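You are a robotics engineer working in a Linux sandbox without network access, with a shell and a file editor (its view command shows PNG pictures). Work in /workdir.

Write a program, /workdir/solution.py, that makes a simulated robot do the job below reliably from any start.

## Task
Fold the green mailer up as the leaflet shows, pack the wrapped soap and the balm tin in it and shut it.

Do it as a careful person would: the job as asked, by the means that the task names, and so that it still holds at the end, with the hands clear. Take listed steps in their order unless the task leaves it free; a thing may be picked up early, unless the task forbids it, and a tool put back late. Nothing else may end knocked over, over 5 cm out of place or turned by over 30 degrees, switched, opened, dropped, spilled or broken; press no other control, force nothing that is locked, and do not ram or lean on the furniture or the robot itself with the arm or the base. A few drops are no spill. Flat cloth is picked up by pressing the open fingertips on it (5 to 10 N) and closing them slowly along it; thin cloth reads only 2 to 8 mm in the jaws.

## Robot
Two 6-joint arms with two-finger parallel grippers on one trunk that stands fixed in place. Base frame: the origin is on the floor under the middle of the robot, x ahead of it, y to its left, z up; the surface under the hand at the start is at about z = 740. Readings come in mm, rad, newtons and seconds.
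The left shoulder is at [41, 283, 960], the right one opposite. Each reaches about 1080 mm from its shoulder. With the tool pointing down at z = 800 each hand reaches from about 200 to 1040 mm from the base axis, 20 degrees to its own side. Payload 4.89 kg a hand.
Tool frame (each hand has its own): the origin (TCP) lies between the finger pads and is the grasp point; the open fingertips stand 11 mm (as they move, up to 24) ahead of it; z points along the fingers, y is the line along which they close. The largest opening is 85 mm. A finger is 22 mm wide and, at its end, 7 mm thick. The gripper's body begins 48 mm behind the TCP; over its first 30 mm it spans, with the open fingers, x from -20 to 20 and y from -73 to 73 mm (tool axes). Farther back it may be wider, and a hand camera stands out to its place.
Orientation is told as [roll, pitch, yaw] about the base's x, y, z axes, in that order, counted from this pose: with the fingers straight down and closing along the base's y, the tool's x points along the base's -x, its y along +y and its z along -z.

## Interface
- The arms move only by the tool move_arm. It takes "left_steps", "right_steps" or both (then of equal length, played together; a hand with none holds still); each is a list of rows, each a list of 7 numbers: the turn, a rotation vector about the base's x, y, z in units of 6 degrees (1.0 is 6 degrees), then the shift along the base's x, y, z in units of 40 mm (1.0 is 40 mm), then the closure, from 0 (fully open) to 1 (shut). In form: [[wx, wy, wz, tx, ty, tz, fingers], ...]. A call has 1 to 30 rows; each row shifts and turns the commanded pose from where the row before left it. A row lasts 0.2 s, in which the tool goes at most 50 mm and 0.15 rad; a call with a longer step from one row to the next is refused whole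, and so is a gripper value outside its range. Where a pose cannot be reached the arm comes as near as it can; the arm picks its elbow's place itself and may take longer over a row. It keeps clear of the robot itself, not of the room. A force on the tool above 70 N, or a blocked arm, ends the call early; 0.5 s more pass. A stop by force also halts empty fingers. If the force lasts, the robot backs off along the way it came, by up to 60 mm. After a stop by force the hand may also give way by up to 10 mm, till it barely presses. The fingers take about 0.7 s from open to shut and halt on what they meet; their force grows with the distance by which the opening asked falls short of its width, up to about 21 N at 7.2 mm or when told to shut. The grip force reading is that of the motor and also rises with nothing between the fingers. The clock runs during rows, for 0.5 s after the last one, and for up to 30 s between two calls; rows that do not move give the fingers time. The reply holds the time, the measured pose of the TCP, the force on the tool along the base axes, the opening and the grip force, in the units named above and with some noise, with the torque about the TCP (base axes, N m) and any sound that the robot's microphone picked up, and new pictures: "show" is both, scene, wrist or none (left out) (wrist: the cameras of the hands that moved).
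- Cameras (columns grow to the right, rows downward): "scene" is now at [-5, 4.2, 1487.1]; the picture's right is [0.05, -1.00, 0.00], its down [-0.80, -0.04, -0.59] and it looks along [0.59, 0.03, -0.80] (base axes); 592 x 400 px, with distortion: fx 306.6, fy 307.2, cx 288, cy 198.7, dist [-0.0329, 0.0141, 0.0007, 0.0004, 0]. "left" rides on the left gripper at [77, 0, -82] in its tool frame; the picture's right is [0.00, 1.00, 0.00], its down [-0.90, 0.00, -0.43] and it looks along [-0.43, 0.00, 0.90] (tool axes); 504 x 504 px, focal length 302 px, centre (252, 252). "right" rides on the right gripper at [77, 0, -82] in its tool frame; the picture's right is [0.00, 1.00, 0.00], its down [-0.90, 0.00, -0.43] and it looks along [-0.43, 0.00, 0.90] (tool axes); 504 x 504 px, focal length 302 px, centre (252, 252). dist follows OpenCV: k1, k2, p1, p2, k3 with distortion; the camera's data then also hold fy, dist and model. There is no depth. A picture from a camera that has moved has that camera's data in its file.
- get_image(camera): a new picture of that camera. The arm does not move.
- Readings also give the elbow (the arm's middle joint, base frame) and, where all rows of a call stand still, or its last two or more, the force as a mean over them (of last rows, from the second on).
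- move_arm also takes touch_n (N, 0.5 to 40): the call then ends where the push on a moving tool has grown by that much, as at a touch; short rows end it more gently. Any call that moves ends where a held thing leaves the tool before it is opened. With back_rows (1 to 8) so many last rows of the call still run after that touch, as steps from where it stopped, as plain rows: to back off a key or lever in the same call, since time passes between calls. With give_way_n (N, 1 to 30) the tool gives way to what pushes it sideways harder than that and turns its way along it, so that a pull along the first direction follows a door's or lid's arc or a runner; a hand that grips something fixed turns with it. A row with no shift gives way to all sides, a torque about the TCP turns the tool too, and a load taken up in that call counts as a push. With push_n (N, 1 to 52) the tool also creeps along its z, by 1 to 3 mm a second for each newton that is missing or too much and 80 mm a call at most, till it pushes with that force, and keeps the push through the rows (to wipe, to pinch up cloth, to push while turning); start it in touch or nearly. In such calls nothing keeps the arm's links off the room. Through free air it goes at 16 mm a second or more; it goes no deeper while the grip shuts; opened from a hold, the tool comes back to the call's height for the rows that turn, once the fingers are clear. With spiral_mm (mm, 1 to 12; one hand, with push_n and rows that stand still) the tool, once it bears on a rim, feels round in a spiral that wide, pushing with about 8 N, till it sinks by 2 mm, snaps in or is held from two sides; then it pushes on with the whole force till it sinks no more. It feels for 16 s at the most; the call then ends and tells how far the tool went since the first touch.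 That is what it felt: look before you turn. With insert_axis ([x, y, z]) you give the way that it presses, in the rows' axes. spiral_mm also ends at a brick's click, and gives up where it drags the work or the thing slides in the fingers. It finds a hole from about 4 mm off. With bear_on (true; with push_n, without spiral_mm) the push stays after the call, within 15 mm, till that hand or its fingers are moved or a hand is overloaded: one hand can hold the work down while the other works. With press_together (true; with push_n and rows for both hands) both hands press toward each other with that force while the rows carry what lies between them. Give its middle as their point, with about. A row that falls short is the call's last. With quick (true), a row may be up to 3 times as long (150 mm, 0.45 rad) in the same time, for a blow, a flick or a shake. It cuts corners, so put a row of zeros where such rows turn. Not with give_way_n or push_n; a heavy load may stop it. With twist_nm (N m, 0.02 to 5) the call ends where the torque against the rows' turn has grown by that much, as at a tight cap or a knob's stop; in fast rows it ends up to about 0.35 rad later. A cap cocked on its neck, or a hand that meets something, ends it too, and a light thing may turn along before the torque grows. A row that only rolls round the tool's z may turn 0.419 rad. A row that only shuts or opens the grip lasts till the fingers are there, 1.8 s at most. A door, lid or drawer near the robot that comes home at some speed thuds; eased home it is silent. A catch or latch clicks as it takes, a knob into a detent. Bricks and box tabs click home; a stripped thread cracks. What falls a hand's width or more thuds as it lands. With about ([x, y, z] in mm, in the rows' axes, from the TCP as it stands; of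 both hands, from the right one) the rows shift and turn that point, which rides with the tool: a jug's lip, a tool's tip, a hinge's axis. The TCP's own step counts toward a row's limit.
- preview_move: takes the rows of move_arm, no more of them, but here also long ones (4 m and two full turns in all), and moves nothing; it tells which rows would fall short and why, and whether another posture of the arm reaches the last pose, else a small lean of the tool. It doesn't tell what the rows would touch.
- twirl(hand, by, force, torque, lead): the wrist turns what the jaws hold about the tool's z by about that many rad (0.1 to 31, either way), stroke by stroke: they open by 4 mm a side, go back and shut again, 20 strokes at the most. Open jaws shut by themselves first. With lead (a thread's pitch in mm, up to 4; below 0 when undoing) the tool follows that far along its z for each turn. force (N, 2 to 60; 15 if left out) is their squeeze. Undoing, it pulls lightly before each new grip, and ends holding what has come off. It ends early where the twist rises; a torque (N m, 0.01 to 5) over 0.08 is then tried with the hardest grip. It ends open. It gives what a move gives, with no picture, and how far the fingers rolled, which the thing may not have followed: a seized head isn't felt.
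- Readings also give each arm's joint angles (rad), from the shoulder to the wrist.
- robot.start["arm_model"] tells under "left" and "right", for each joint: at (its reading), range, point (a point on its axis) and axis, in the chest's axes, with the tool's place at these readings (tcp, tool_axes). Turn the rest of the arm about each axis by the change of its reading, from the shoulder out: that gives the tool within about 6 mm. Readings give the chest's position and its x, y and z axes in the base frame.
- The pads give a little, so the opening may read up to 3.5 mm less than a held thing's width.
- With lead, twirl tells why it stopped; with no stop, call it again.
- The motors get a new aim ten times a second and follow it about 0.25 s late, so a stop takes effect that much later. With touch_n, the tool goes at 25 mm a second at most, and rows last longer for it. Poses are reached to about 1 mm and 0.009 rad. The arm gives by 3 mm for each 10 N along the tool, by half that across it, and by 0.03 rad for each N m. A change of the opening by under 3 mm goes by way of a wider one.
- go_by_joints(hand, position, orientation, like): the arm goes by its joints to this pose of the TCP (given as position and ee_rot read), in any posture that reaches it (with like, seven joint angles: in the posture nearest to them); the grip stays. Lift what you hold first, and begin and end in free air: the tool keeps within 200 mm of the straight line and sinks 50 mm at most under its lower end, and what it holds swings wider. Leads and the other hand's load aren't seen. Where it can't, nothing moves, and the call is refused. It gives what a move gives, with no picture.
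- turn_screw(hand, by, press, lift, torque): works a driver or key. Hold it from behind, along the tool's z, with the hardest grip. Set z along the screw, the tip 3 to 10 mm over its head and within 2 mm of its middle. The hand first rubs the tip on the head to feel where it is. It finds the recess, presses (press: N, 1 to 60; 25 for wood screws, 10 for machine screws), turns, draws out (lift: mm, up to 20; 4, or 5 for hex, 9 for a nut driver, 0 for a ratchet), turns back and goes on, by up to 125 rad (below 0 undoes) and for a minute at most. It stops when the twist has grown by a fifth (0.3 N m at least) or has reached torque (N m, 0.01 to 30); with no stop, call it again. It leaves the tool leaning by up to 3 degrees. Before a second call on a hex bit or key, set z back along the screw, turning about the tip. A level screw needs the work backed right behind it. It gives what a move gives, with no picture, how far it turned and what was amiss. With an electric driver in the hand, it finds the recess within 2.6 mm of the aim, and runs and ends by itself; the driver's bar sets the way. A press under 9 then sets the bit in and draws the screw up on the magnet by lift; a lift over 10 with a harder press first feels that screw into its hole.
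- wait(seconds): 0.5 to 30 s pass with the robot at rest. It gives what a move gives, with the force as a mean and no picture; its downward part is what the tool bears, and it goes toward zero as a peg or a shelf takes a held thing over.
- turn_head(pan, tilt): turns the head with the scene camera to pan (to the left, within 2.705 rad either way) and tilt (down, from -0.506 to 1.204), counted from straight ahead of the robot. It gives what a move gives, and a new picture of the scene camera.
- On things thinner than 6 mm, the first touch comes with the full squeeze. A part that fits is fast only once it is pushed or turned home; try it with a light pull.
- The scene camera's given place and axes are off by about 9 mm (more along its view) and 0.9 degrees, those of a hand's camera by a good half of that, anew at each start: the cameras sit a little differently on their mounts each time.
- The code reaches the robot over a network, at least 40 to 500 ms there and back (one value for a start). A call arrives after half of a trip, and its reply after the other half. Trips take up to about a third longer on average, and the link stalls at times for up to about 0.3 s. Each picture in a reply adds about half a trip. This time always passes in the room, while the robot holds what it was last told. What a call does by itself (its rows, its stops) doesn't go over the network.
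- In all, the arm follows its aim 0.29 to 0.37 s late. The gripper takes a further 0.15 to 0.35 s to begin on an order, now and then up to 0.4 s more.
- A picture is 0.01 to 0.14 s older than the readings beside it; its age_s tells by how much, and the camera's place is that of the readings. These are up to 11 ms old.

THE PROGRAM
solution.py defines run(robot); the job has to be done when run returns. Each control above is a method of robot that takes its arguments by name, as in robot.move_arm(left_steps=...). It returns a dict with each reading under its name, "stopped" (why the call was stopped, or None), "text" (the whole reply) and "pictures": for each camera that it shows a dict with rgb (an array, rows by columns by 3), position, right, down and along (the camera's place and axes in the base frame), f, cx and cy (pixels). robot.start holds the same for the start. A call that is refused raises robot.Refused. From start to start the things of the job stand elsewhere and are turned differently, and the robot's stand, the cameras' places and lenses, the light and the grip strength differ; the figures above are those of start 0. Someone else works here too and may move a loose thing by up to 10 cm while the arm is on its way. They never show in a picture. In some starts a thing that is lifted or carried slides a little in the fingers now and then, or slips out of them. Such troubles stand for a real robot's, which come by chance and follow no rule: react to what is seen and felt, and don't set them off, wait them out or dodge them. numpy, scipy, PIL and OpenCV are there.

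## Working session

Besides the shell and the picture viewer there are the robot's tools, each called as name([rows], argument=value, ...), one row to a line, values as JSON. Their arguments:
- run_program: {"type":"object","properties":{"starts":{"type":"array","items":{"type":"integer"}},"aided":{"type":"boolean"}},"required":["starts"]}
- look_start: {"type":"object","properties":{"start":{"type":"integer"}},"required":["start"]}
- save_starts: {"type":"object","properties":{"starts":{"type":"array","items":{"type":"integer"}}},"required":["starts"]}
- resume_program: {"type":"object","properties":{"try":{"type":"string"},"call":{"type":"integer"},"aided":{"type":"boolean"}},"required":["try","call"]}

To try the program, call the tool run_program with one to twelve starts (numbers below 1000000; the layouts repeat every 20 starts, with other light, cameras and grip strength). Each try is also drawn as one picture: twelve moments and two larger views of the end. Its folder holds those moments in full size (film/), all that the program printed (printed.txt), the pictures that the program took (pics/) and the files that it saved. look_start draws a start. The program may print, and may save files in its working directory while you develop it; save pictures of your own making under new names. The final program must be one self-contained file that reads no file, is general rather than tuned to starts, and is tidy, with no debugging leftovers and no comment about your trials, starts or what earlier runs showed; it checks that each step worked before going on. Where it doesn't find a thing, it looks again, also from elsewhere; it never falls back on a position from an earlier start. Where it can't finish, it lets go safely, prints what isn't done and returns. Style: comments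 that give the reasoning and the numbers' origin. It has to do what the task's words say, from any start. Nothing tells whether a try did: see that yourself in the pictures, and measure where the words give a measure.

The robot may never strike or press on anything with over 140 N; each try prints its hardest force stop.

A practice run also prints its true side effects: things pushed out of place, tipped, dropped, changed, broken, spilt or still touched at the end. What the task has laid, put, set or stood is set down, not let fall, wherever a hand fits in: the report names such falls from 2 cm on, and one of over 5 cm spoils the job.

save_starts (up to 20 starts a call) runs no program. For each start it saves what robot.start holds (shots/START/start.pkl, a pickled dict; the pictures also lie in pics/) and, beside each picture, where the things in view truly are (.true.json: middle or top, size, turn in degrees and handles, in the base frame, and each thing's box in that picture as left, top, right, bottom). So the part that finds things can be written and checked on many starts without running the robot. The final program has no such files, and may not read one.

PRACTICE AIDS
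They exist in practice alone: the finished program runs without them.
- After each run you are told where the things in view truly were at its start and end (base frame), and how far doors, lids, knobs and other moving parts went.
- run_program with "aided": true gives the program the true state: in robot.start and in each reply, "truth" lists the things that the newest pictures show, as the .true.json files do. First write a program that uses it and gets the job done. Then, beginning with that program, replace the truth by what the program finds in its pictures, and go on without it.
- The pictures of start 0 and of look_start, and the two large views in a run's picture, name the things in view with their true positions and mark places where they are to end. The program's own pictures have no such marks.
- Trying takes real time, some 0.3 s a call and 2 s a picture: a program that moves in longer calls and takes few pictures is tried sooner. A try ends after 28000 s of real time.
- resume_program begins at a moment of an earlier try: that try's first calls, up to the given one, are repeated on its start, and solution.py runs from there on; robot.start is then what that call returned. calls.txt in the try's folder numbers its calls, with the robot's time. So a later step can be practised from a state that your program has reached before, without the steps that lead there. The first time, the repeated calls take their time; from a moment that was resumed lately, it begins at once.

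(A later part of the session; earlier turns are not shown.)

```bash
                return
        raise Failed('would not fold: ' + ', '.join(expected))

    # ------------------------------------------------------------ getting ready

    def survey(self):
        """Find the flat blank with the head camera, the hands out of the way; gives the picture."""
        self.withdraw(LEFT, RIGHT)
        for pan, tilt in ((-0.08, 0.95), (0.3, 0.85), (-0.4, 0.85)):
            self.robot.turn_head(pan=pan, tilt=tilt)
            picture = self.picture('scene')
            self.box = find_blank(picture, self.table)
            if self.box:
                return picture
        raise Failed('the flat mailer was not found')

    def calibrate(self):
        """Measure the table's height and how the cameras sit, with the blank as the target.

        A mount's error turns with the hand and the blank does not, so views at opposite turns tell
        the two apart; a low view tells a camera's tilt from its shift.
        """
        for _ in range(3):
            pictures = [self.survey()]
            for side in (LEFT, RIGHT):
                away = self.box.to_base(HUB)[:2] - SHOULDERS[side]
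                x, y = SHOULDERS[side] + away * min(1.0, 790.0 / np.linalg.norm(away))
                for height, turn in ((255, 85), (255, -85), (130, 0)):
                    self.arms.move({side: [pose(x, y, self.table + height, turn * side, gap=85)]}, rest=3)
                    pictures.append(self.picture(HANDS[side]))
                if side == LEFT:
                    self.withdraw(LEFT)
            self.feel_table()
            box = Frame(*self.box.origin[:2], self.table, self.box.yaw)
            box = fit(pictures, box, {}, calibrate=True)[0]
            if all(len(match_edges(picture, placed(box, {}), 1)[0]) >= 20 for picture in pictures):
                return
            for mount in self.mounts.values():               # the blank was moved between the pictures
                mount[:] = 0.0
        raise Failed('the cameras do not agree on where the mailer lies')

    def feel_table(self):
        above = pose(*self.box.origin[:2], TABLE + 14)
        self.arms.move({RIGHT: [raised(above, 40), above]}, 20, rest=2)
        if not self.arms.touch(RIGHT, raised(above, -26), 4.0):
            raise Failed('the table was not felt')
        self.table = self.arms.aim[RIGHT][2] - CARD
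        self.arms.move({RIGHT: [raised(above, 40)]})

    def slide_path(self, goal):
        """The blank's frames on its way: forward and aside, off the leaflet, then back, then round its hub."""
        start, end = self.box.to_base(HUB), goal.to_base(HUB)
        corner = np.array([min(start[0], end[0]), end[1], end[2]])
        stations = [(hub, 0.0) for hub in (*np.linspace(start, corner, 8), *np.linspace(corner, end, 4)[1:])]
        stations += [(end, by) for by in np.linspace(0, wrapped(goal.yaw - self.box.yaw), 13)[1:]]
        return [(Frame(*(hub - rotation((0, 0, self.box.yaw + by)) @ HUB), self.box.yaw + by), by)
                for hub, by in stations]

    def arrange(self):
        """Lay the blank where both hands can work on it, its lid away, with the things clear of it."""
        goal = None
        for _ in range(9):
            picture = self.survey()
            top, edge = find_table(picture, self.table)
            goal = goal or self.work_place(top, edge)
            there = np.linalg.norm(self.box.origin - goal.origin) < 12 and abs(self.box.yaw - goal.yaw) < 5
            path = self.slide_path(goal)
            swept = drawn(goal, ELBOW_ROOM) | np.any([drawn(frame) for frame, _ in path], 0)
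            for thing in (TIN, SOAP):
                self.places[thing] = self.search(thing, picture)
            in_the_way = [thing for thing in (TIN, SOAP) if clearance(swept)[cell(self.places[thing])] < 45]
            for thing in in_the_way:
                self.set_aside(thing, (clearance(swept) > 65) & (clearance(~top) > 85))
            if not in_the_way:
                if there:
                    return
                self.slide_blank(path)
        raise Failed('the blank could not be laid ready')

    def work_place(self, top, edge):
        """The frame to fold in.

        The finger that lifts the front wall needs 150 mm of table before the floor's middle, and the
        wrists need x over 470 to clear the trunk.  To the right of the middle, the right hand reaches
        behind the flap, and the blank can turn clear of the leaflet.
        """
        x = max(edge + 152.0, 480.0)
        room = clearance(~top & (XS[:, None] > x))
        y = max(np.arange(-130.0, -250.0, -10.0), key=lambda y: min(room[cell((x + HUB[1], y))], SWEEP + 30))
        return Frame(x, y, self.table, -90.0)

    def slide_blank(self, path):
        """The open fingertips, pressed 4 mm (13 N) on its floor, grip the card better than the table does."""
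        half = path[-1][1] / 2
        poses = [pose(*frame.origin[:2], self.table + CARD - 4, by - half, gap=85) for frame, by in path]
        self.arms.move({RIGHT: [raised(poses[0], 150), raised(poses[0], 16)]})
        self.arms.move({RIGHT: [poses[0]]}, 6)
        self.arms.move({RIGHT: poses[1:]}, 20, rest=1)
        self.arms.move({RIGHT: [raised(poses[-1], 30)]}, 10)

    # ------------------------------------------------------------ the soap and the tin

    def search(self, thing, picture=None):
        """Find a thing anywhere on the table with the head camera, looking round if need be."""
        place = find_thing(picture, thing, self.table) if picture else None
        for pan in (0.45, -0.55, -0.08):
            if place is not None:
                return place
            self.withdraw(LEFT, RIGHT)
            self.robot.turn_head(pan=pan, tilt=0.95)
            place = find_thing(self.picture('scene'), thing, self.table)
            self.robot.turn_head(pan=-0.08, tilt=0.95)
        if place is None:
            raise Failed(f'the {thing.name} was not found')
        return place

    def grip_pose(self, thing, place, gap):
        """The jaws across the thing's width, leaning 20 degrees as they must under the open lid's flap."""
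        turn = 0.0 if thing.round else wrapped(place[2], 180.0)
        return pose(place[0], place[1], self.table + 6.5, turn, ray(-20, turn), gap) + pose(*ray(2, turn), 0)

    def holds(self, side, thing):
        return thing.width - 6 < self.arms.opening(side) < thing.width + 4

    def pick(self, thing):
        """Grip a thing on the table, by a last look from close by; gives the hand that has it."""
        for _ in range(7):
            place = self.places[thing]
            side = LEFT if place[1] > self.box.origin[1] else RIGHT
            above = raised(self.grip_pose(thing, place, 85), 90)
            self.arms.move({side: [raised(above, 60), above]}, rest=2)
            seen = find_thing(self.picture(HANDS[side]), thing, self.table, place)
            self.places[thing] = self.search(thing) if seen is None else seen
            if seen is None or np.linalg.norm(seen[:2] - place[:2]) > 30:
                continue
            grip = self.grip_pose(thing, seen, 85)
            self.arms.move({side: [raised(grip, 26)]}, 25)
            if not self.arms.touch(side, grip, 8.0):
                self.arms.move({side: [with_gap(grip, thing.width - 9)]}, rest=3)
                if self.holds(side, thing):
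                    return side
            self.arms.move({side: [raised(grip, 8)]}, rest=2)
            self.arms.move({side: [raised(grip, 90)]})
        raise Failed(f'the {thing.name} could not be gripped')

    def carry(self, side, thing, poses):
        """Carry a thing through the poses, feel it down at the last and let go; tells whether it got there."""
        poses = [with_gap(p, thing.width - 9) for p in poses]
        why = self.arms.play({side: [*poses[:-1], raised(poses[-1], 14)]}, 25.0, 0)[0]
        kept = self.holds(side, thing)
        if why and kept and 'left the tool' not in why:
            raise Failed('a move was cut short: ' + why)
        if kept:
            self.arms.touch(side, raised(poses[-1], -1.5), 4.0)
        self.arms.move({side: [with_gap(raised(self.arms.aim[side], 1), thing.width + 8)]}, rest=2)
        return kept

    def set_aside(self, thing, free):
        """Move a thing to the nearest free spot that its hand reaches, with room for the jaws beside the other."""
        other = self.places[TIN if thing is SOAP else SOAP]
        side = LEFT if self.places[thing][1] > self.box.origin[1] else RIGHT
        rows, columns = np.nonzero(free)
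        spots = np.c_[XS[rows], YS[columns]]
        spots = spots[(np.linalg.norm(spots - other[:2], axis=1) > 130) & (spots[:, 0] > 400)
                      & (np.linalg.norm(spots - SHOULDERS[side], axis=1) < 800)]
        if not len(spots):
            raise Failed(f'there is no room to set the {thing.name} aside')
        spot = spots[np.linalg.norm(spots - self.places[thing][:2], axis=1).argmin()]
        side = self.pick(thing)
        down = self.grip_pose(thing, np.r_[spot, 0.0], 0)
        self.carry(side, thing, [raised(self.arms.aim[side], 16), raised(down, 16), down])
        self.withdraw(side)

    def pack(self, thing, spot):
        """Lay a thing in the box at a spot of its floor, clear of where the wings and the flap come down.

        The open hand fits between the side walls only within 20 mm of the middle, so the thing is set
        down there and then slid.
        """
        side = LEFT if spot[0] < 0 else RIGHT
        inside = None
        for _ in range(7):
            if inside is None:
                side = self.pick(thing)
                x = np.clip(spot[0] * side, -20, 20)
                way = [pose(165, -12, 84, 0, (0, -20)), pose(x, -12, 84, 0, (0, -20)),
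                       pose(x, -8, 60, 0, (0, -20)), pose(x, spot[1] + 2, 6.5 + CARD, 0, (0, -20))]
                way = [self.box.pose_to_base(mirrored(p, side)) for p in way]
                lifted = raised(self.arms.aim[side], 30)
                self.carry(side, thing, [lifted, raised((lifted + way[0]) / 2, 10), *way])
                here = self.at(side)
                self.go(side, [pose(here[0], -10, max(here[2], 70), here[3], here[4:6], here[6])], 20)
                self.go(side, [self.at(side) + pose(0, -40, 35)])
            self.look(side, INSIDE_VIEW)
            inside = find_thing(self.picture(HANDS[side]), thing, self.table + CARD, self.box.origin, 75.0)
            if inside is None:
                self.go(side, [pose(200, -80, 150, gap=85)])
                self.places[thing] = self.search(thing)
                continue
            x, y, _ = self.box.from_base((*inside[:2], 0))
            turn = 0.0 if thing.round else wrapped(inside[2] - self.box.yaw - 90.0, 180.0)
            if np.hypot(x - spot[0], y - spot[1]) < 6 and abs(turn) < 12:
                self.go(side, [pose(200, -80, 150)])
                return
            start, end = (mirrored(pose(*p, CARD + thing.height + 1, t, ray(18, t - 90)), side)
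                          for p, t in (((x, y), turn / 2), (spot, -turn / 2)))
            self.go(side, [start + pose(0, -45, 80), raised(start, 45), raised(start, 12)], 25)
            self.go(side, [start, end], 4, rest=1)
            self.go(side, [raised(end, 45), end + pose(0, -45, 80)], 15)
        raise Failed(f'the {thing.name} could not be laid in the box')

    # ------------------------------------------------------------ holding the mailer

    def press(self, side, touch, depth=11.0):
        """Hold the mailer down: the arm gives, so aiming 11 mm too deep presses with about 25 N."""
        self.go(side, [raised(touch, 12)])
        self.go(side, [raised(touch, -depth)], 8)
        if self.arms.force(side)[2] < 6:
            raise Failed('the holding hand does not bear on the mailer')

    def hold_floor(self, side):
        touch = touching((40, 0, CARD / 2), (0, 0, 1), 90, (18, -4))
        self.go(side, [touch + pose(25, -12, 90)])
        self.press(side, touch)

    def leave_floor(self, side):
        self.go(side, [self.at(side) + pose(25, -12, 90), pose(185, -20, 110, 90, (10, 0))])

    def hold_wall(self, side):
        """Pinch a finished side wall near its front and bear down a little, which also keeps the box from turning."""
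        def astride(y, z, gap):
            return pose(88.2, y, z, 0, (0, -32), gap)
        if self.at(side)[2] < 30:                            # still astride it from locking
            self.go(side, [astride(15, 15, 14), astride(-25, 42, 20)], 8)
        else:
            self.go(side, [astride(-60, 95, 30)], rest=1)
            self.go(side, [astride(-25, 42, 30)], 15)
        self.go(side, [astride(-25, 42, 0)], rest=2)
        self.go(side, [astride(-25, 36, 0)], 3)
        if not 3 < self.arms.opening(side) < 11:
            raise Failed('the side wall is not between the jaws')

    def leave_wall(self, side):
        here = raised(self.at(side), 1)
        self.go(side, [here, with_gap(here, 24)], 6, rest=2)
        self.go(side, [with_gap(here, 24) + pose(0, -30, 85 - here[2])], 20)

    # ------------------------------------------------------------ leaflet 2: front and back wall

    def lift_edge(self, side, crease, outward, width, turn, angle):
        """Bend a flat panel up far enough for a finger to get under it.

        No finger fits under card that lies on the table.  So the side of the pad is pushed 3.5 mm
        into the panel's free edge, at table level, and takes it up by friction round the crease.
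        """
        crease, outward = np.array(crease, float), np.array(outward, float)

        def at(reach, z):
            return pose(*(crease + outward * (reach + 11.0)), z + 0.4, turn, -2.0 * outward)
        self.go(side, [at(width + 7, 55), at(width + 7, 20)])
        self.go(side, [at(width + 7, 0), at(width + 4, -1.5), at(width - 3.5, -1.5)], 6, rest=1)
        self.go(side, [at((width - 3.5) * cos(a), (width - 2) * sin(a) - 1.0) for a in range(5, angle + 1, 10)], 14)
        self.go(side, [at(*ray(width + 8, angle - 6)), at(width + 8, width + 8)])

    def loosen_ends(self):
        """Lift the front wall and the tuck flap off the table, with the holder in line with the push."""
        self.look(RIGHT, FRONT_VIEW + pose(70, 0, 40))
        touch = touching((0, 25, CARD / 2), (0, 0, 1), 90, (25, 0))
        self.go(LEFT, [touch + pose(40, 0, 90)])
        self.press(LEFT, touch)
        self.look(RIGHT, FRONT_VIEW)
        self.attempt(lambda: self.lift_edge(RIGHT, (30, -56), (0, -1), 63, 0, 55),
                     RIGHT, FRONT_VIEW, {'front': 22}, 15)
        self.go(RIGHT, [pose(170, -100, 80), pose(170, 240, 80)])
        self.attempt(lambda: self.lift_edge(RIGHT, (20, 229.5), (0, 1), 59, 0, 65),
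                     RIGHT, FLAP_VIEW, {'flap': 26}, 15)
        self.go(LEFT, [raised(self.at(LEFT), 15)])
        self.press(LEFT, touching((140, 0, CARD / 2), (0, 0, 1), 90, (30, 0)))
        self.look(RIGHT, FLAP_VIEW)

    def pull_up_back(self):
        """Stand the tuck flap up with one finger, pinch it and swing lid and back wall up as one."""
        def jaws(far_finger, gap, lean=0.0):
            return pose(-20, *(far_finger - ray(gap / 2, -lean)), 90, (0, lean), gap)

        def on_flap(wall, lid=6):
            flap = max(88, wall * 0.75 + 52)
            return jaws((56, 0.75) + ray(64.2, wall) + ray(109.3, wall + lid) + ray(35, flap), 0, min(0, 90 - flap))
        self.go(RIGHT, [jaws((290, 55), 50)], rest=1)
        scoop = [(289, 13), *((229.5, -20) + ray(59, a) for a in (35, 48, 60, 70)), (234.5, 36)]
        self.go(RIGHT, [jaws(point, 50) for point in scoop], 10)
        self.go(RIGHT, [on_flap(0, 0)], 5, rest=3)
        self.go(RIGHT, [on_flap(a) for a in np.linspace(0, 108, 10)], 30, rest=5)
        self.go(RIGHT, [on_flap(a) for a in (96, 84, 72, 60)], 30)       # to where it will spring back
        self.go(RIGHT, [with_gap(on_flap(60), 50)], rest=2)
        self.go(RIGHT, [raised(with_gap(on_flap(60), 50), 45), pose(-20, 210, 235, 90)])

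    def crease_back(self):
        """Push the raised lid forward from behind, slide down to the back wall and press that to 160 degrees."""
        def on_face(wall, along):
            return touching((-20, *((56, 0.75) + ray(along, wall))), (0, *ray(1, wall - 90)), 90, (0, 10))
        self.go(RIGHT, [pose(-20, 230, 125, 90)])
        self.go(RIGHT, [pose(-20, 150, 135, 90, (0, 5)), on_face(90, 150), on_face(105, 150), on_face(120, 145),
                        on_face(130, 110), on_face(136, 55)], 25)
        self.go(RIGHT, [on_face(162, 52)], 4, rest=15)
        self.go(RIGHT, [pose(-20, 40, 62, 90, (0, 15)), pose(20, 120, 70, 90, (10, 15)),
                        pose(220, 190, 90, 90, (10, 0))], 30)

    def fold_back(self):
        if self.folds.get('back', 0) < 35:
            self.go(RIGHT, [FLAP_VIEW])
            self.pull_up_back()
        else:
            self.go(RIGHT, [pose(220, 230, 125, 90)])
        self.crease_back()

    def fold_front(self):
        """Get the fingertips under the lifted front wall and push it over to 160 degrees."""
        lean = (0, -30)

        def on_wall(a):
            return touching((-32, -56 - 50 * cos(a), 0.75 + 50 * sin(a)), (0, -sin(a), -cos(a)), 0, lean)
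        self.go(RIGHT, [pose(170, -130, 80, 30), pose(30, -140, 40, 0, lean), pose(-32, -136, 9, 0, lean)])
        self.go(RIGHT, [pose(-32, y, z, 0, lean) for y, z in ((-118, 9), (-92, 32), (-66, 42))]
                + [on_wall(a) for a in (115, 135, 162)], 12, rest=15)
        self.go(RIGHT, [on_wall(115), pose(-32, -75, 50, 0, lean), pose(40, -110, 90, 0, (0, -20))], 30)

    def raise_long_walls(self):
        self.loosen_ends()
        # Pressed that far, a wall bends its ears back a little on the side panels.
        self.folds.update({f'{hand} back ear': -20 for hand in HANDS.values()})
        self.attempt(self.fold_back, RIGHT, SIDE_VIEW, {'back': 90}, 75)
        self.folds.update({f'{hand} front ear': -11 for hand in HANDS.values()})
        self.attempt(self.fold_front, RIGHT, FRONT_VIEW, {'front': 87}, 75)

    # ------------------------------------------------------------ leaflet 3: the ears

    def fold_ears(self, side):
        """Sweep each ear in at its foot, where the push hardly tips its wall, and hold it at 168 degrees."""
        for end in (1, -1):
            def on_ear(a, lean, z=12):
                point = (88.4 + 38 * cos(a), end * (56 - 38 * sin(a)), z)
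                return touching(point, (sin(a), end * cos(a), 0), 0, lean)
            inside = (25, -20 if end > 0 else 0)             # at the back, lean away from the lid
            self.go(side, [pose(185, end * 60, 60, 0, (45, 0)), pose(170, end * 90, 40, 0, (45, 0)),
                           pose(128, end * 92, 20, 0, (45, 0))])
            self.go(side, [on_ear(0, (45, 0), 18), on_ear(30, (45, 0), 15), on_ear(60, (45, -10)),
                           on_ear(90, (40, -20)), *(on_ear(a, inside) for a in (115, 140, 168))], 15, rest=12)
            self.go(side, [*(on_ear(a, inside) for a in (140, 115, 85)), pose(170, end * 15, 30, 0, (45, -5))], 30)

    def turn_in_ears(self):
        self.go(LEFT, [raised(self.at(LEFT), 20), pose(200, 0, 80, 90, (20, 0))])
        for side in (LEFT, RIGHT):
            self.hold_floor(-side)
            self.look(side, SIDE_VIEW)
            ears = {f'{HANDS[side]} {end} ear': 90 for end in ('back', 'front')}
            self.attempt(lambda: self.fold_ears(side), side, SIDE_VIEW, ears, 70)
            if side == LEFT:
                self.leave_floor(RIGHT)
        self.right_long_walls()

    def right_long_walls(self):
        """Work on the ears leaves both long walls leaning out; they stay where they are pushed."""
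        lean = (30, 5)
        self.go(RIGHT, [pose(200, 105, 100, 0, lean), pose(112, 105, 105, 0, lean)])
        self.go(RIGHT, [pose(112, 58, 105, 0, lean)], 12, rest=3)
        self.go(RIGHT, [pose(112, 85, 105, 0, lean), pose(190, 85, 130, 0, lean)])
        lean = (30, -25)
        self.go(RIGHT, [pose(190, -100, 100, 0, lean), pose(50, -95, 45, 0, lean)])
        self.go(RIGHT, [touching((50, -52.5, 45), (0, -1, 0), 0, lean)], 10, rest=3)
        self.go(RIGHT, [pose(50, -95, 45, 0, lean), pose(190, -90, 90, 0, lean)])
        self.folds.update(front=88, back=88)

    # ------------------------------------------------------------ leaflet 4 and 5: the side walls

    def raise_outer_wall(self, side):
        """From under the lifted inner wall, push the side upright; it springs back to about 40 degrees."""
        def on_inner(outer, inner, lean):
            x, z = (90.7, 0.75) + ray(69, outer) + ray(36, outer + inner)
            normal_x, normal_z = ray(1, outer + inner - 90)
            return touching((x, 0, z), (normal_x, 0, normal_z), 0, (lean, -outer / 12))
        self.go(side, [pose(245, 0, 60, 30, (25, 0)), pose(245, 0, 35, 0, (35, 0)), pose(232, 0, 7, 0, (45, 0))])
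        self.go(side, [pose(205, 0, 12, 0, (45, 0)), on_inner(0, 52, 45), on_inner(15, 55, 45), on_inner(30, 55, 45),
                       on_inner(45, 55, 40), on_inner(60, 58, 35), on_inner(72, 62, 30), on_inner(82, 68, 25)],
                12, rest=5)
        self.go(side, [on_inner(60, 45, 35), pose(185, 0, 75, 0, (40, -5))], 30)

    def roll_in(self, side):
        """With the jaws astride the side, one finger stands the outer wall up and the other curls the inner one in."""
        def astride(inner, outer, y=0, lean=-13):
            span = np.subtract(inner, outer)
            x, z = np.add(inner, outer) / 2
            return pose(x, y, z, 0, (np.degrees(np.arctan2(span[1], -span[0])), lean), np.hypot(*span))
        self.go(side, [astride((190, 94), (230, 58))])
        self.go(side, [astride((135, 94), (175, 58)), astride((95, 99), (135, 60)), astride((70, 97), (108, 56)),
                       astride((55, 88), (92.5, 54))], 10)
        self.go(side, [astride((52, 70), (92.5, 54)), astride((58, 50), (92.5, 46), 5, -22)], 6)
        self.go(side, [astride((70, 37), (92.5, 37), 10, -32), astride((82.5, 28), (92.5, 28), 15, -32)], 3)

    def lock(self, side):
        """Press the ridge flat with the palm till both tabs click, which takes about 45 N.

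        The 6.5 mm wall is pinched only lightly: that keeps the tabs over their slots, while a full
        pinch would take the load off the ridge.  Leaning 32 degrees keeps the fingertips off the floor.
        """
        self.arms.clicks = 0
        z = -4.0
        for gap in (5.5, 5.5, 0, 10, 0, 5.5, 0, 10, 0):
            self.go(side, [pose(88.2, 15, z, 0, (0, -32), gap)], 3, rest=5)
            if self.arms.clicks >= 2:
                self.folds.update({f'{HANDS[side]} {part}': 90 for part in ('outer wall', 'ridge', 'inner wall')})
                return
            z -= np.clip((50 - self.arms.force(side)[2]) / 3.0, -3, 3)
        raise Failed(f'the tabs of the {HANDS[side]} wall did not click')

    def close_sides(self):
        for side in (RIGHT, LEFT):
            self.look(side, SIDE_VIEW)
            self.attempt(lambda: self.lift_edge(side, (159.7, 0), (1, 0), 62, 90, 65),
                         side, SIDE_VIEW, {HANDS[side] + ' inner wall': 24}, 15)
            self.raise_outer_wall(side)
            self.roll_in(side)
            self.lock(side)
            if side == RIGHT:
                self.hold_wall(RIGHT)
                self.leave_floor(LEFT)
        for side in (LEFT, RIGHT):
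            self.leave_wall(side)
            self.look(side, BOX_VIEW)
            self.go(side, [pose(220, -60, 150, gap=85)])

    # ------------------------------------------------------------ leaflet 6 and 7: the lid

    def fold_wing(self, side):
        """Sweep a wing round from behind, low on the lid, and hold it at 170 degrees; it then stays at 95."""
        upright = 56 + 112 * cos(self.folds['back'])

        def on_wing(a, lean, reach=42):
            hinge = upright + np.interp(a, (0, 30, 90, 150), (0, -10, -4, 6))      # the lid gives to the push
            return touching((82.5 + reach * cos(a), hinge - reach * sin(a), 112), (sin(a), cos(a), 0), 0, lean)
        self.go(side, [pose(180, -20, 140, 0, (40, -10)), pose(180, 20, 130, 0, (55, 0)),
                       pose(175, 100, 115, 0, (55, 0)), pose(126, 100, 112, 0, (55, 0))])
        self.go(side, [on_wing(0, (55, 5)), on_wing(30, (55, 0)), on_wing(60, (50, -15)), on_wing(90, (42, -30)),
                       on_wing(115, (30, -42)), on_wing(140, (20, -50)), on_wing(170, (12, -52))], 12, rest=12)
        self.go(side, [on_wing(140, (20, -50), 50), pose(70, -15, 118, 0, (25, -45))], 25)

    def fold_wings(self):
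        self.look(RIGHT, BOX_VIEW + pose(30, 0, 0))
        self.hold_wall(LEFT)
        for side in (RIGHT, LEFT):
            self.look(side, BOX_VIEW)
            self.attempt(lambda: self.fold_wing(side), side, BOX_VIEW, {HANDS[side] + ' wing': 95}, 83)
            if side == RIGHT:
                self.hold_wall(RIGHT)
                self.leave_wall(LEFT)

    def tuck_lid(self):
        """The near fingertip sticks to the flap and steers it inside the front wall; the far one presses the lid down."""
        hinge, gap = np.array([55.0, 65.0]), 50.0

        def jaws(near_finger, lean):
            return pose(20, *(near_finger + ray(gap / 2, -lean)), 90, (0, lean), gap)

        def on_flap(lid, flap, lean):
            edge = 7.0 if lid + flap + lean < 90 else 0.0    # the tip rolls from its outer edge to its inner
            point = hinge + ray(109.3, 90 + lid) + ray(41 + edge, 90 + lid + flap) + ray(CARD / 2, lid + flap)
            return jaws(point + ray(edge, -lean), lean)

        def on_lid(lid, lean):
            return jaws(hinge + ray(62, 90 + lid) + ray(CARD / 2, lid) - ray(gap, -lean), lean)
        way = [on_flap(*a) for a in ((0, 45, 12), (15, 62, 10), (28, 85, 0), (40, 105, -18), (50, 113, -33),
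                                     (62, 113, -26))]
        self.go(RIGHT, [pose(150, -20, 200, 45, (20, -15)), pose(120, 70, 235, 90, (10, 5), gap),
                        way[0] + pose(0, 50, 0)])
        self.go(RIGHT, way, 8)
        self.go(RIGHT, [on_lid(70, -14), on_lid(80, 0), on_lid(91, 8)], 4, rest=20)
        self.go(RIGHT, [raised(on_lid(91, 8), 60), pose(110, -40, 190, 45, (0, -20), gap)], 20)

    def shut(self):
        # The holder presses on the left wall's outer edge, where the wing passes it by.
        touch = pose(97, -18, 68.5, 90, (13, -32))
        self.go(LEFT, [touch + pose(25, -40, 40), touch + pose(8, 0, 20)])
        self.press(LEFT, touch, 9)
        self.leave_wall(RIGHT)
        self.look(RIGHT, BOX_VIEW)
        self.attempt(self.tuck_lid, RIGHT, BOX_VIEW, {'lid': 90, 'flap': 88}, 78)
        self.go(LEFT, [self.at(LEFT) + pose(3, 0, 12), touch + pose(40, -20, 60)], 10)

    def run(self):
        self.calibrate()
        self.arrange()
        self.raise_long_walls()
        self.turn_in_ears()
        self.close_sides()
        self.pack(TIN, (41, 14))
        self.pack(SOAP, (-20, 2))
        self.fold_wings()
        self.shut()
        self.withdraw(LEFT, RIGHT)


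EOF
cat > dev/dbg.py <<'EOF'
# ---- debugging aids (never in the final program)
import sys, pickle, time, traceback
np.set_printoptions(suppress=True, precision=1, linewidth=200)
SHORT={'front wall':'F','back wall':'B','lid':'L','tuck flap':'T','left front ear':'lfe','right front ear':'rfe','left back ear':'lbe','right back ear':'rbe',
 'left outer wall':'lo','left wall top':'lt','left inner wall':'li','right outer wall':'ro','right wall top':'rt','right inner wall':'ri','left lid wing':'lw','right lid wing':'rw'}
MINE={{'front wall':'front','back wall':'back','tuck flap':'flap'}.get(k,k.replace('wall top','ridge').replace('lid wing','wing')):v for k,v in SHORT.items()}
_log=open('log.txt','w')
def log(*a): print(*a,file=_log,flush=True)
def truth(r): return {SHORT.get(t['name'][13:],t['name']):t for t in r.get('truth') or []}
ii=lambda v,f='%.0f':','.join(f%x for x in v).replace('-0,','0,')
FIX=False
class Counted:
    """Logs each call with the step that made it, and keeps the job's state at each call for resuming."""
    def __init__(s,robot): s.r=robot; s.n=0; s.seen={}; s.job=None; s.T={}; s.states={}; s.fits=[]
    def __getattr__(s,k):
        if k.startswith('__') or k=='r': raise AttributeError(k)
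        v=getattr(s.r,k)
        if k not in ('move_arm','wait','get_image','turn_head','go_by_joints'): return v
        def call(**kw):
            r=v(**kw); s.n+=1; job=s.job; T=s.T=truth(r)
            if k in ('move_arm','wait'):
                fr=[f for f in traceback.extract_stack() if hasattr(Job,f.name) and f.name not in ('go','run')]
                A=job.arms; A.reply=r; f=job.box or Frame(0,0,0,0); m=T.get('green mailer')
                ch={k:T[k]['now'] for k in SHORT.values() if k in T and abs(T[k]['now']-s.seen.get(k,0))>1.5}; s.seen.update(ch)
                o=f"#{s.n} t{r['clock']:.0f} {fr[-1].name if fr else ''}: "+' '.join(f"{HANDS[h][0].upper()}f[{ii(A.force(h)@f.axes)}]" for h in HANDS if np.linalg.norm(A.force(h))>1.7)
                if m and job.box:
                    e=np.r_[f.from_base(m['centre'])-(0,0,1),wrapped(m['yaw']-f.yaw),m['tilt']]
                    if np.abs(e).max()>1.5: o+=f" box[{ii(e)}]"
                o+=' '+' '.join(f'{k}={v:.0f}' for k,v in ch.items())
                for h in HANDS:
                    e=A.measured(h,A.aim[h][6])-A.aim[h]; e[6]=A.opening(h)-A.aim[h][6]
                    if HANDS[h]+'_steps' in kw and ((np.linalg.norm(A.force(h))<2 and np.abs(e[:6]).max()>5) or abs(e[6])>2.5): o+=f' AIM{HANDS[h][0]}[{ii(e)}]'
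                if type(s.r).__name__=='Mock':
                    M=s.r; o+='  | '+' '.join(f'{k}:{v:.0f}' for k,v in M.touch.items() if '_' in k or 'soap' in k or 'tin' in k)+' '+' '.join(f'!{k}:{v:.0f}' for k,v in sorted(M.near.items(),key=lambda x:x[1])[:3]); M.touch={}; M.near={}
                log(o)
                for l in r['text'].split('\n'):
                    if not l.startswith(('left_','right_','left j','right j','chest','head','clock','taken')) and l.strip(): log('  !!',l[:130].replace('; the commanded pose is now the measured one',''))
            s.states[s.n]=dict(aim={h:a.tolist() for h,a in job.arms.aim.items()},table=float(job.table),box=job.box and [*job.box.origin.tolist(),float(job.box.yaw)],
                folds={k:float(v) for k,v in job.folds.items()},mounts={k:v.tolist() for k,v in job.mounts.items()},places={t.name:p.tolist() for t,p in job.places.items()})
            return r
        return call
_fit=fit
def fit(pictures,frame,folds,calibrate=False):
    t=time.process_time(); box,out,n=_fit(pictures,frame,folds,calibrate); c=DBG; T=c.T; m=T.get('green mailer')
    o=f'  FIT{len(c.fits)} n={n} moved[{ii(frame.from_base(box.origin)[:2],"%.1f")};{wrapped(box.yaw-frame.yaw):.1f}]'
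    if m: e=np.r_[box.from_base(m['centre'])[:2],wrapped(m['yaw']-box.yaw)]; o+=f' err[{ii(e,"%.1f")}]'
    o+=' '+' '.join(f"{MINE[k]}={v:.0f}"+(f"({T[MINE[k]]['now']:.0f})" if MINE[k] in T and abs(T[MINE[k]]['now']-v)>3 else '') for k,v in out.items())
    if calibrate: o+=f' table {box.origin[2]:.1f} '+' '.join(f'{k}[{ii(v,"%.1f")}]' for k,v in c.job.mounts.items())
    log(o,f'{time.process_time()-t:.1f}s')
    c.fits.append(dict(call=c.n,pics=[(p.camera,{**p.data,'rgb':cv2.imencode('.png',p.data['rgb'])[1]},p.mount.copy()) for p in pictures],frame=[*frame.origin,frame.yaw],folds=dict(folds),truth=T,calibrate=calibrate,out=([*box.origin,box.yaw],out,n)))
    if FIX and m and len(pictures)>1 and not calibrate:
        if np.abs(e).max()>2.5: log('  FIXED pose'); box=Frame(*m['centre'][:2],box.origin[2],m['yaw'])
        out={k:T[MINE[k]]['now'] if MINE[k] in T else v for k,v in out.items()}; n=max(n,100)
    return box,out,n
_find_thing=find_thing
def find_thing(picture,thing,z,near=None,*a):
    r=_find_thing(picture,thing,z,near,*a); t=DBG.T.get(thing.name)
    log(f'  {thing.name} by {picture.camera}: {r}'+(f" true {t['centre']} {t['yaw']} tilt {t['tilt']}" if t else ''))
    return r
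def make(robot,state=None):
    global DBG
    DBG=Counted(robot); job=DBG.job=Job(DBG)
    if state:
        DBG.n=state['n']; job.arms.aim={h:np.array(a) for h,a in state['aim'].items()}; job.table=state['table']; job.box=state['box'] and Frame(*state['box']); job.folds=state['folds']
        job.mounts={k:np.array(v) for k,v in state['mounts'].items()}; job.places={t:np.array(state['places'][t.name]) for t in (SOAP,TIN) if t.name in state['places']}
    return job
def guarded(robot,work,state=None):
    job=make(robot,state)
    try: work(job); log('DONE')
    except Exception: log(traceback.format_exc()[-600:])
    pickle.dump(dict(states=DBG.states,fits=DBG.fits),open('dump.pkl','wb'))


EOF
cat > dev/build.sh <<'EOF'
cd /workdir; cat dev/src/[a-d]_*.py dev/dbg.py - > solution.py; python3 -m py_compile solution.py; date
EOF
cat > dev/local.py <<'EOF'
"""usage: local.py from_state to_state step step ...   (steps are python expressions on job; from '-' or '-(args of Mock)')"""
import sys,pickle,os,time,glob
os.chdir('/workdir/dev'); sys.path.insert(0,'.')
import mock
src=''.join(open(f).read() for f in sorted(glob.glob('src/[a-d]_*.py'))+['dbg.py']).replace("open('log.txt','w')","__import__('sys').stdout")
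open('/tmp/all.py','w').write(src); exec(compile(src,'/tmp/all.py','exec'))
a,b=sys.argv[1:3]; t0=time.time()
if a[0]=='-': job=make(mock.Mock(*eval(a[1:] or '()'),render=True))
else: job=pickle.load(open(f'/tmp/st_{a}.pkl','rb')); DBG=job.robot
M=job.robot.r; M.film=[]
try:
    for e in sys.argv[3:]: exec(e)
finally:
    if M.film: M.film=M.film[-16:]; M.save('/tmp/a.png')
M.film=[]; DBG.fits=[]; pickle.dump(job,open(f'/tmp/st_{b}.pkl','wb')); print('real %.0f s'%(time.time()-t0))
EOF
python3 - <<'EOF'
s=open('dev/mock.py').read()
s=s.replace('rgba=".45 .28 .16 1"','rgba=".43 .31 .21 1"').replace('rgba=".23 .40 .25 1"','rgba=".26 .40 .27 1"').replace('rgba=".75 .6 .2 1"','rgba=".77 .65 .35 1"').replace('rgba=".7 .66 .58 1"','rgba=".7 .64 .52 1"').replace("(120,110,90)","(100,90,70)")
open('dev/mock.py','w').write(s)
EOF
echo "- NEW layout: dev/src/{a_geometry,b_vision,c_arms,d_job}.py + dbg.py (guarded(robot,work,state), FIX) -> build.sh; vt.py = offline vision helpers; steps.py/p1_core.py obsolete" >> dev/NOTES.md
python3 dev/local.py "-((616,-50,74),(428,369,40),(525,-326),350)" a "job.calibrate()" "job.arrange()" | cut -c1-200
```

```text
#1 t2 withdraw:    |  
  FIT0 n=197 moved[-1.6,1.3;-1.1] err[-7.7,-0.6,0.1]  0.1s
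#4 t6 calibrate:  box[-8,-1,0,0,0]   |  
#6 t12 calibrate:  box[-8,-1,0,0,0]   |  
#8 t16 calibrate:  box[-8,-1,0,0,0]   |  
#10 t20 withdraw:  box[-8,-1,0,0,0]   |  
#11 t24 calibrate:  box[-8,-1,0,0,0]   |  
#13 t29 calibrate:  box[-8,-1,0,0,0]   |  
#15 t33 calibrate:  box[-8,-1,0,0,0]   |  
#17 t36 feel_table:  box[-8,-1,0,0,0]   |  
#18 t38 feel_table:  box[-8,-1,0,0,0]  AIMr[0,0,13,0,0,0,0]  | r_pad-base:1 
#19 t39 feel_table:  box[-8,-1,0,0,0]   |  
  FIT1 n=1094 moved[-7.9,-0.6;-0.1] err[0.2,-0.0,0.2]  table 739.5 scene[1.2,-2.5,3.2,-0.2,0.4,-0.0] left[2.1,-3.0,2.5,-0.3,0.3,-0.0] right[2.1,-3.0,2.5,-0.3,0.3,-0.0] 2.7s
#20 t43 withdraw:  box[-8,-1,0,0,0]   |  
  FIT2 n=196 moved[-1.7,1.0;-1.2] err[0.2,-0.1,0.2]  0.1s
  balm tin by scene: [ 524.  -325.5    0. ] true [525.0, -326.0, 749.0] 0.0 tilt 0
  wrapped soap by scene: [430.5 369.5  39. ] true [428.0, 369.0, 750.0] 40.0 tilt 0
#23 t46 pick:    |  
  balm tin by right: [ 525. -326.    0.] true [525.0, -326.0, 749.0] 0.0 tilt 0
#25 t48 pick:    |  
#26 t50 pick:    |  
#27 t51 pick:   AIMr[0,0,0,0,0,0,9]  | r_pad-tin:8 
#28 t54 carry:   AIMr[0,0,0,0,0,0,9]  | r_pad-tin:6 
#29 t55 carry: Rf[0,0,3]  AIMr[0,0,1,0,0,0,9]  | r_pad-tin:6 
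#30 t57 carry:    |  
#31 t60 withdraw:    |  
#32 t61 withdraw:    |  
  FIT3 n=196 moved[-1.7,1.0;-1.2] err[0.2,-0.1,0.2]  0.1s
  balm tin by scene: [ 670.  -408.5    0. ] true [672.1, -408.4, 749.0] -0.1 tilt 0
  wrapped soap by scene: [430.5 369.5  39. ] true [428.0, 369.0, 750.0] 40.0 tilt 0
#35 t65 slide_blank:    |  
#36 t67 slide_blank: Rf[0,0,15]   | r_pad-base:2 
#37 t68 slide_blank:  box[-28,-1,0,0,0]  AIMr[118,76,4,136,0,0,0]  | r_pad-base:13 Traceback (most recent call last):
  File "/workdir/dev/local.py", line 12, in <module>
    for e in sys.argv[3:]: exec(e)
                           ~~~~^^^
  File "<string>", line 1, in <module>
  File "/tmp/all.py", line 681, in arrange
    self.slide_blank(path)
    ~~~~~~~~~~~~~~~~^^^^^^
  File "/tmp/all.py", line 702, in slide_blank
    self.arms.move({RIGHT: poses[1:]}, 20, rest=1)
    ~~~~~~~~~~~~~~^^^^^^^^^^^^^^^^^^^^^^^^^^^^^^^^
  File "/tmp/all.py", line 529, in move
    raise Failed('a move was cut short: ' + why)
Failed: a move was cut short: force
```

```bash
cd /workdir; ls; ls dev dev/src; wc -l dev/src/*.py dev/dbg.py dev/mock.py; cat dev/src/a_geometry.py
```

```text
__pycache__
dev
pics
runs
shots
solution.py
start0
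dev:
base.py
build.sh
dbg.py
last.sh
local.py
logs.sh
mock.py
mont.py
p1_core.py
p1_core_022.py
rect.py
src
steps.py
steps_022.py
sub.py
vt.py

dev/src:
a_geometry.py
b_vision.py
c_arms.py
d_job.py
  208 dev/src/a_geometry.py
  238 dev/src/b_vision.py
   89 dev/src/c_arms.py
  570 dev/src/d_job.py
   73 dev/dbg.py
  218 dev/mock.py
 1396 total
"""Fold the green mailer, pack the soap and the balm tin in it and shut it.

One hand holds the card while the other folds.  The blank is first turned so that its lid points
away from the robot; all later moves are written in the mailer's own frame: origin under the middle
of its floor, x toward its right side wall, y toward its lid, z up.  Lengths are in mm, angles in
degrees and forces in N.

A crease keeps only about 0.6 of what it is bent beyond its first 9 degrees, so a panel that is to
stand at 90 degrees is bent to 160 or 170 and held there for a moment.
"""
import re

import cv2
import numpy as np
from scipy.ndimage import map_coordinates
from scipy.optimize import least_squares
from scipy.spatial.transform import Rotation

LEFT, RIGHT = -1, 1                       # also the sign of x on that side of the mailer
HANDS = {LEFT: 'left', RIGHT: 'right'}
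DOWN = np.diag([-1.0, 1.0, -1.0])         # the tool's axes with the fingers straight down
TABLE = 740.0                             # nominal height; a touch gives the true one
CARD = 1.5                                # thickness


class Failed(Exception):
    """A step that could not be done."""


# ---------------------------------------------------------------- poses of a hand

def sin(degrees):
    return np.sin(np.radians(degrees))


def cos(degrees):
    return np.cos(np.radians(degrees))


def ray(length, degrees):
    return length * np.array([cos(degrees), sin(degrees)])


def wrapped(degrees, period=360.0):
    return (degrees + period / 2) % period - period / 2


def rotation(vector):
    """The matrix of a rotation vector in degrees."""
    return cv2.Rodrigues(np.radians(np.asarray(vector, float)))[0]


def pose(x, y, z, turn=0.0, lean=(0.0, 0.0), gap=0.0):
    """A hand's pose, as numbers that can be added and interpolated.

    x, y, z is the point midway between the ends of the fingertips.  At turn 0 the hand's camera is
    on the near side (the robot's, the mailer's front) and the jaws close sideways; at 90 the camera
    is on the right.  lean tips the wrist toward +x and +y, and gap is the opening of the jaws.
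    """
    return np.array([x, y, z, turn, lean[0], lean[1], gap], float)


def raised(p, by):
    return p + pose(0, 0, by)


def with_gap(p, gap):
    return np.r_[p[:6], gap]


def mirrored(p, side):
    """A pose written for the mailer's right side, on the given side."""
    return p * [side, 1, 1, side, side, 1, 1]


def tool_axes(p):
    return rotation((-p[5], p[4], 0)) @ rotation((0, 0, p[3])) @ DOWN


def finger_reach(gap):
    """How far the fingertips stand ahead of the TCP: they swing on 57 mm links, from 24 mm to 11."""
    swing = np.arcsin(gap / 114.3 - 0.1028)
    return 24.0 + 57.15 * (np.cos(swing) - 0.9947)


def tcp(p):
    return p[:3] - tool_axes(p)[:, 2] * finger_reach(p[6])


# Corners of the shut fingers in tool axes: the 22 x 14 mm end, and the links that widen 7 mm above it.
FINGERTIP = np.array([[x, y, 0] for x in (-11, 11) for y in (-7, 7)]
                     + [[x, y, -7] for x in (-8, 8) for y in (-13.5, 13.5)], float)


def touching(point, normal, turn=0.0, lean=(0.0, 0.0)):
    """The pose in which the shut fingers touch a panel, given a point of its mid-plane."""
    normal = np.asarray(normal, float)
    axes = tool_axes(pose(0, 0, 0, turn + 90.0, lean))
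    standoff = CARD / 2 - np.min(FINGERTIP @ axes.T @ normal)
    return pose(*(point + normal * standoff), turn, lean)


class Frame:
    """Where the mailer lies.  With yaw -90 its lid points straight away from the robot."""

    def __init__(self, x, y, z, yaw):
        self.origin = np.array([x, y, z], float)
        self.yaw = wrapped(yaw + 90.0) - 90.0
        self.axes = rotation((0, 0, yaw))

    def to_base(self, points):
        return np.asarray(points, float) @ self.axes.T + self.origin

    def from_base(self, points):
        return (np.asarray(points, float) - self.origin) @ self.axes

    def pose_to_base(self, p):
        return np.r_[self.to_base(p[:3]), p[3] + self.yaw + 90.0, self.axes[:2, :2] @ p[4:6], p[6]]

    def pose_from_base(self, p):
        return np.r_[self.from_base(p[:3]), p[3] - self.yaw - 90.0, p[4:6] @ self.axes[:2, :2], p[6]]


# ---------------------------------------------------------------- the mailer's shape

class Panel:
    """One panel of the flat blank.  The outline's first two corners are the ends of its crease."""

    def __init__(self, parent, outline, flip=(1, 1)):
        self.parent = parent
        self.corners = np.c_[np.multiply(outline, flip), np.zeros(len(outline))]
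        middle = self.corners.mean(0)
        self.rim, self.along, self.outward = [], [], []      # a point every 7 mm of the outline
        for a, b in zip(self.corners, np.roll(self.corners, -1, 0)):
            length = np.linalg.norm(b - a)
            along = (b - a) / length
            outward = np.cross(along, (0, 0, 1))
            outward *= np.sign(outward @ (a - middle))
            count = max(1, int(length / 7))
            self.rim += [a + (b - a) * (k + 0.5) / count for k in range(count)]
            self.along += [along] * count
            self.outward += [outward] * count
        self.rim, self.along, self.outward = map(np.array, (self.rim, self.along, self.outward))
        self.axis = np.cross((0, 0, 1), self.outward[0])     # a positive fold lifts the panel


def blank():
    """The panels by name, parents first, as measured in pictures of the flat blank."""
    panels = {
        'floor': Panel(None, [(-90.7, -56), (90.7, -56), (90.7, 56), (-90.7, 56)]),
        'front': Panel('floor', [(-88.4, -56), (88.4, -56), (88.4, -119), (-88.4, -119)]),
        'back': Panel('floor', [(-88.4, 56), (88.4, 56), (88.4, 120.2), (-88.4, 120.2)]),
        'lid': Panel('back', [(-82.5, 120.2), (82.5, 120.2), (82.5, 229.5), (-82.5, 229.5)]),
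        'flap': Panel('lid', [(-78, 229.5), (78, 229.5), (78, 270), (72, 283), (59, 288.5),
                              (-59, 288.5), (-72, 283), (-78, 270)])}
    ear = [(88.4, 118.5), (88.4, 58.3), (136, 58.3), (140, 62.3), (140, 104), (115, 117.8)]
    outer = [(90.7, -57), (90.7, 57), (154.7, 57), (154.7, -57)]
    ridge = [(154.7, -54.2), (154.7, 54.2), (159.7, 54.2), (159.7, -54.2)]
    inner = [(159.7, -54.2), (159.7, 54.2), (221.7, 51), (221.7, -51)]
    wing = [(82.5, 225), (82.5, 122), (92, 123), (103, 128), (120, 142), (139, 168), (139, 205)]
    for side, name in HANDS.items():
        panels[name + ' front ear'] = Panel('front', ear, (side, -1))
        panels[name + ' back ear'] = Panel('back', ear, (side, 1))
        panels[name + ' outer wall'] = Panel('floor', outer, (side, 1))
        panels[name + ' ridge'] = Panel(name + ' outer wall', ridge, (side, 1))
        panels[name + ' inner wall'] = Panel(name + ' ridge', inner, (side, 1))
        panels[name + ' wing'] = Panel('lid', wing, (side, 1))
    return panels


PANELS = blank()
HUB = np.array([0.0, 55.0, 0.0])          # the flat blank fits in a circle round this point
SWEEP = 245.0                             # that circle's radius


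def placed(frame, folds):
    """For each panel, the matrix and shift that take its flat outline to the base frame."""
    places = {'floor': (frame.axes, frame.origin + (0, 0, CARD / 2))}
    for name, panel in PANELS.items():
        if panel.parent:
            axes, shift = places[panel.parent]
            bent = axes @ rotation(panel.axis * folds.get(name, 0.0))
            places[name] = bent, shift + (axes - bent) @ panel.corners[0]
    return places


class Thing:
    """A thing to be packed; tint is the colour of its top in the terms of Picture.tone."""

    def __init__(self, name, length, width, height, tint):
        self.name, self.length, self.width, self.height, self.tint = name, length, width, height, tint
        self.round = length == width

    def rim(self):
        """Points on the outline of its top, and the outward direction at each."""
        if self.round:
            outward = ray(1, np.arange(0, 360, 15)).T
            return outward * self.width / 2, outward
        spots = [(s * 0.5, t, s, 0) for s in (-1, 1) for t in np.linspace(-0.36, 0.36, 5)]
        spots += [(t, s * 0.5, 0, s) for s in (-1, 1) for t in np.linspace(-0.4, 0.4, 7)]
        spots = np.array(spots)
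        return spots[:, :2] * (self.length, self.width), spots[:, 2:]


SOAP = Thing('wrapped soap', 75.0, 48.0, 20.0, (0.14, 0.23))
TIN = Thing('balm tin', 52.0, 52.0, 18.0, (0.22, -0.17))
```

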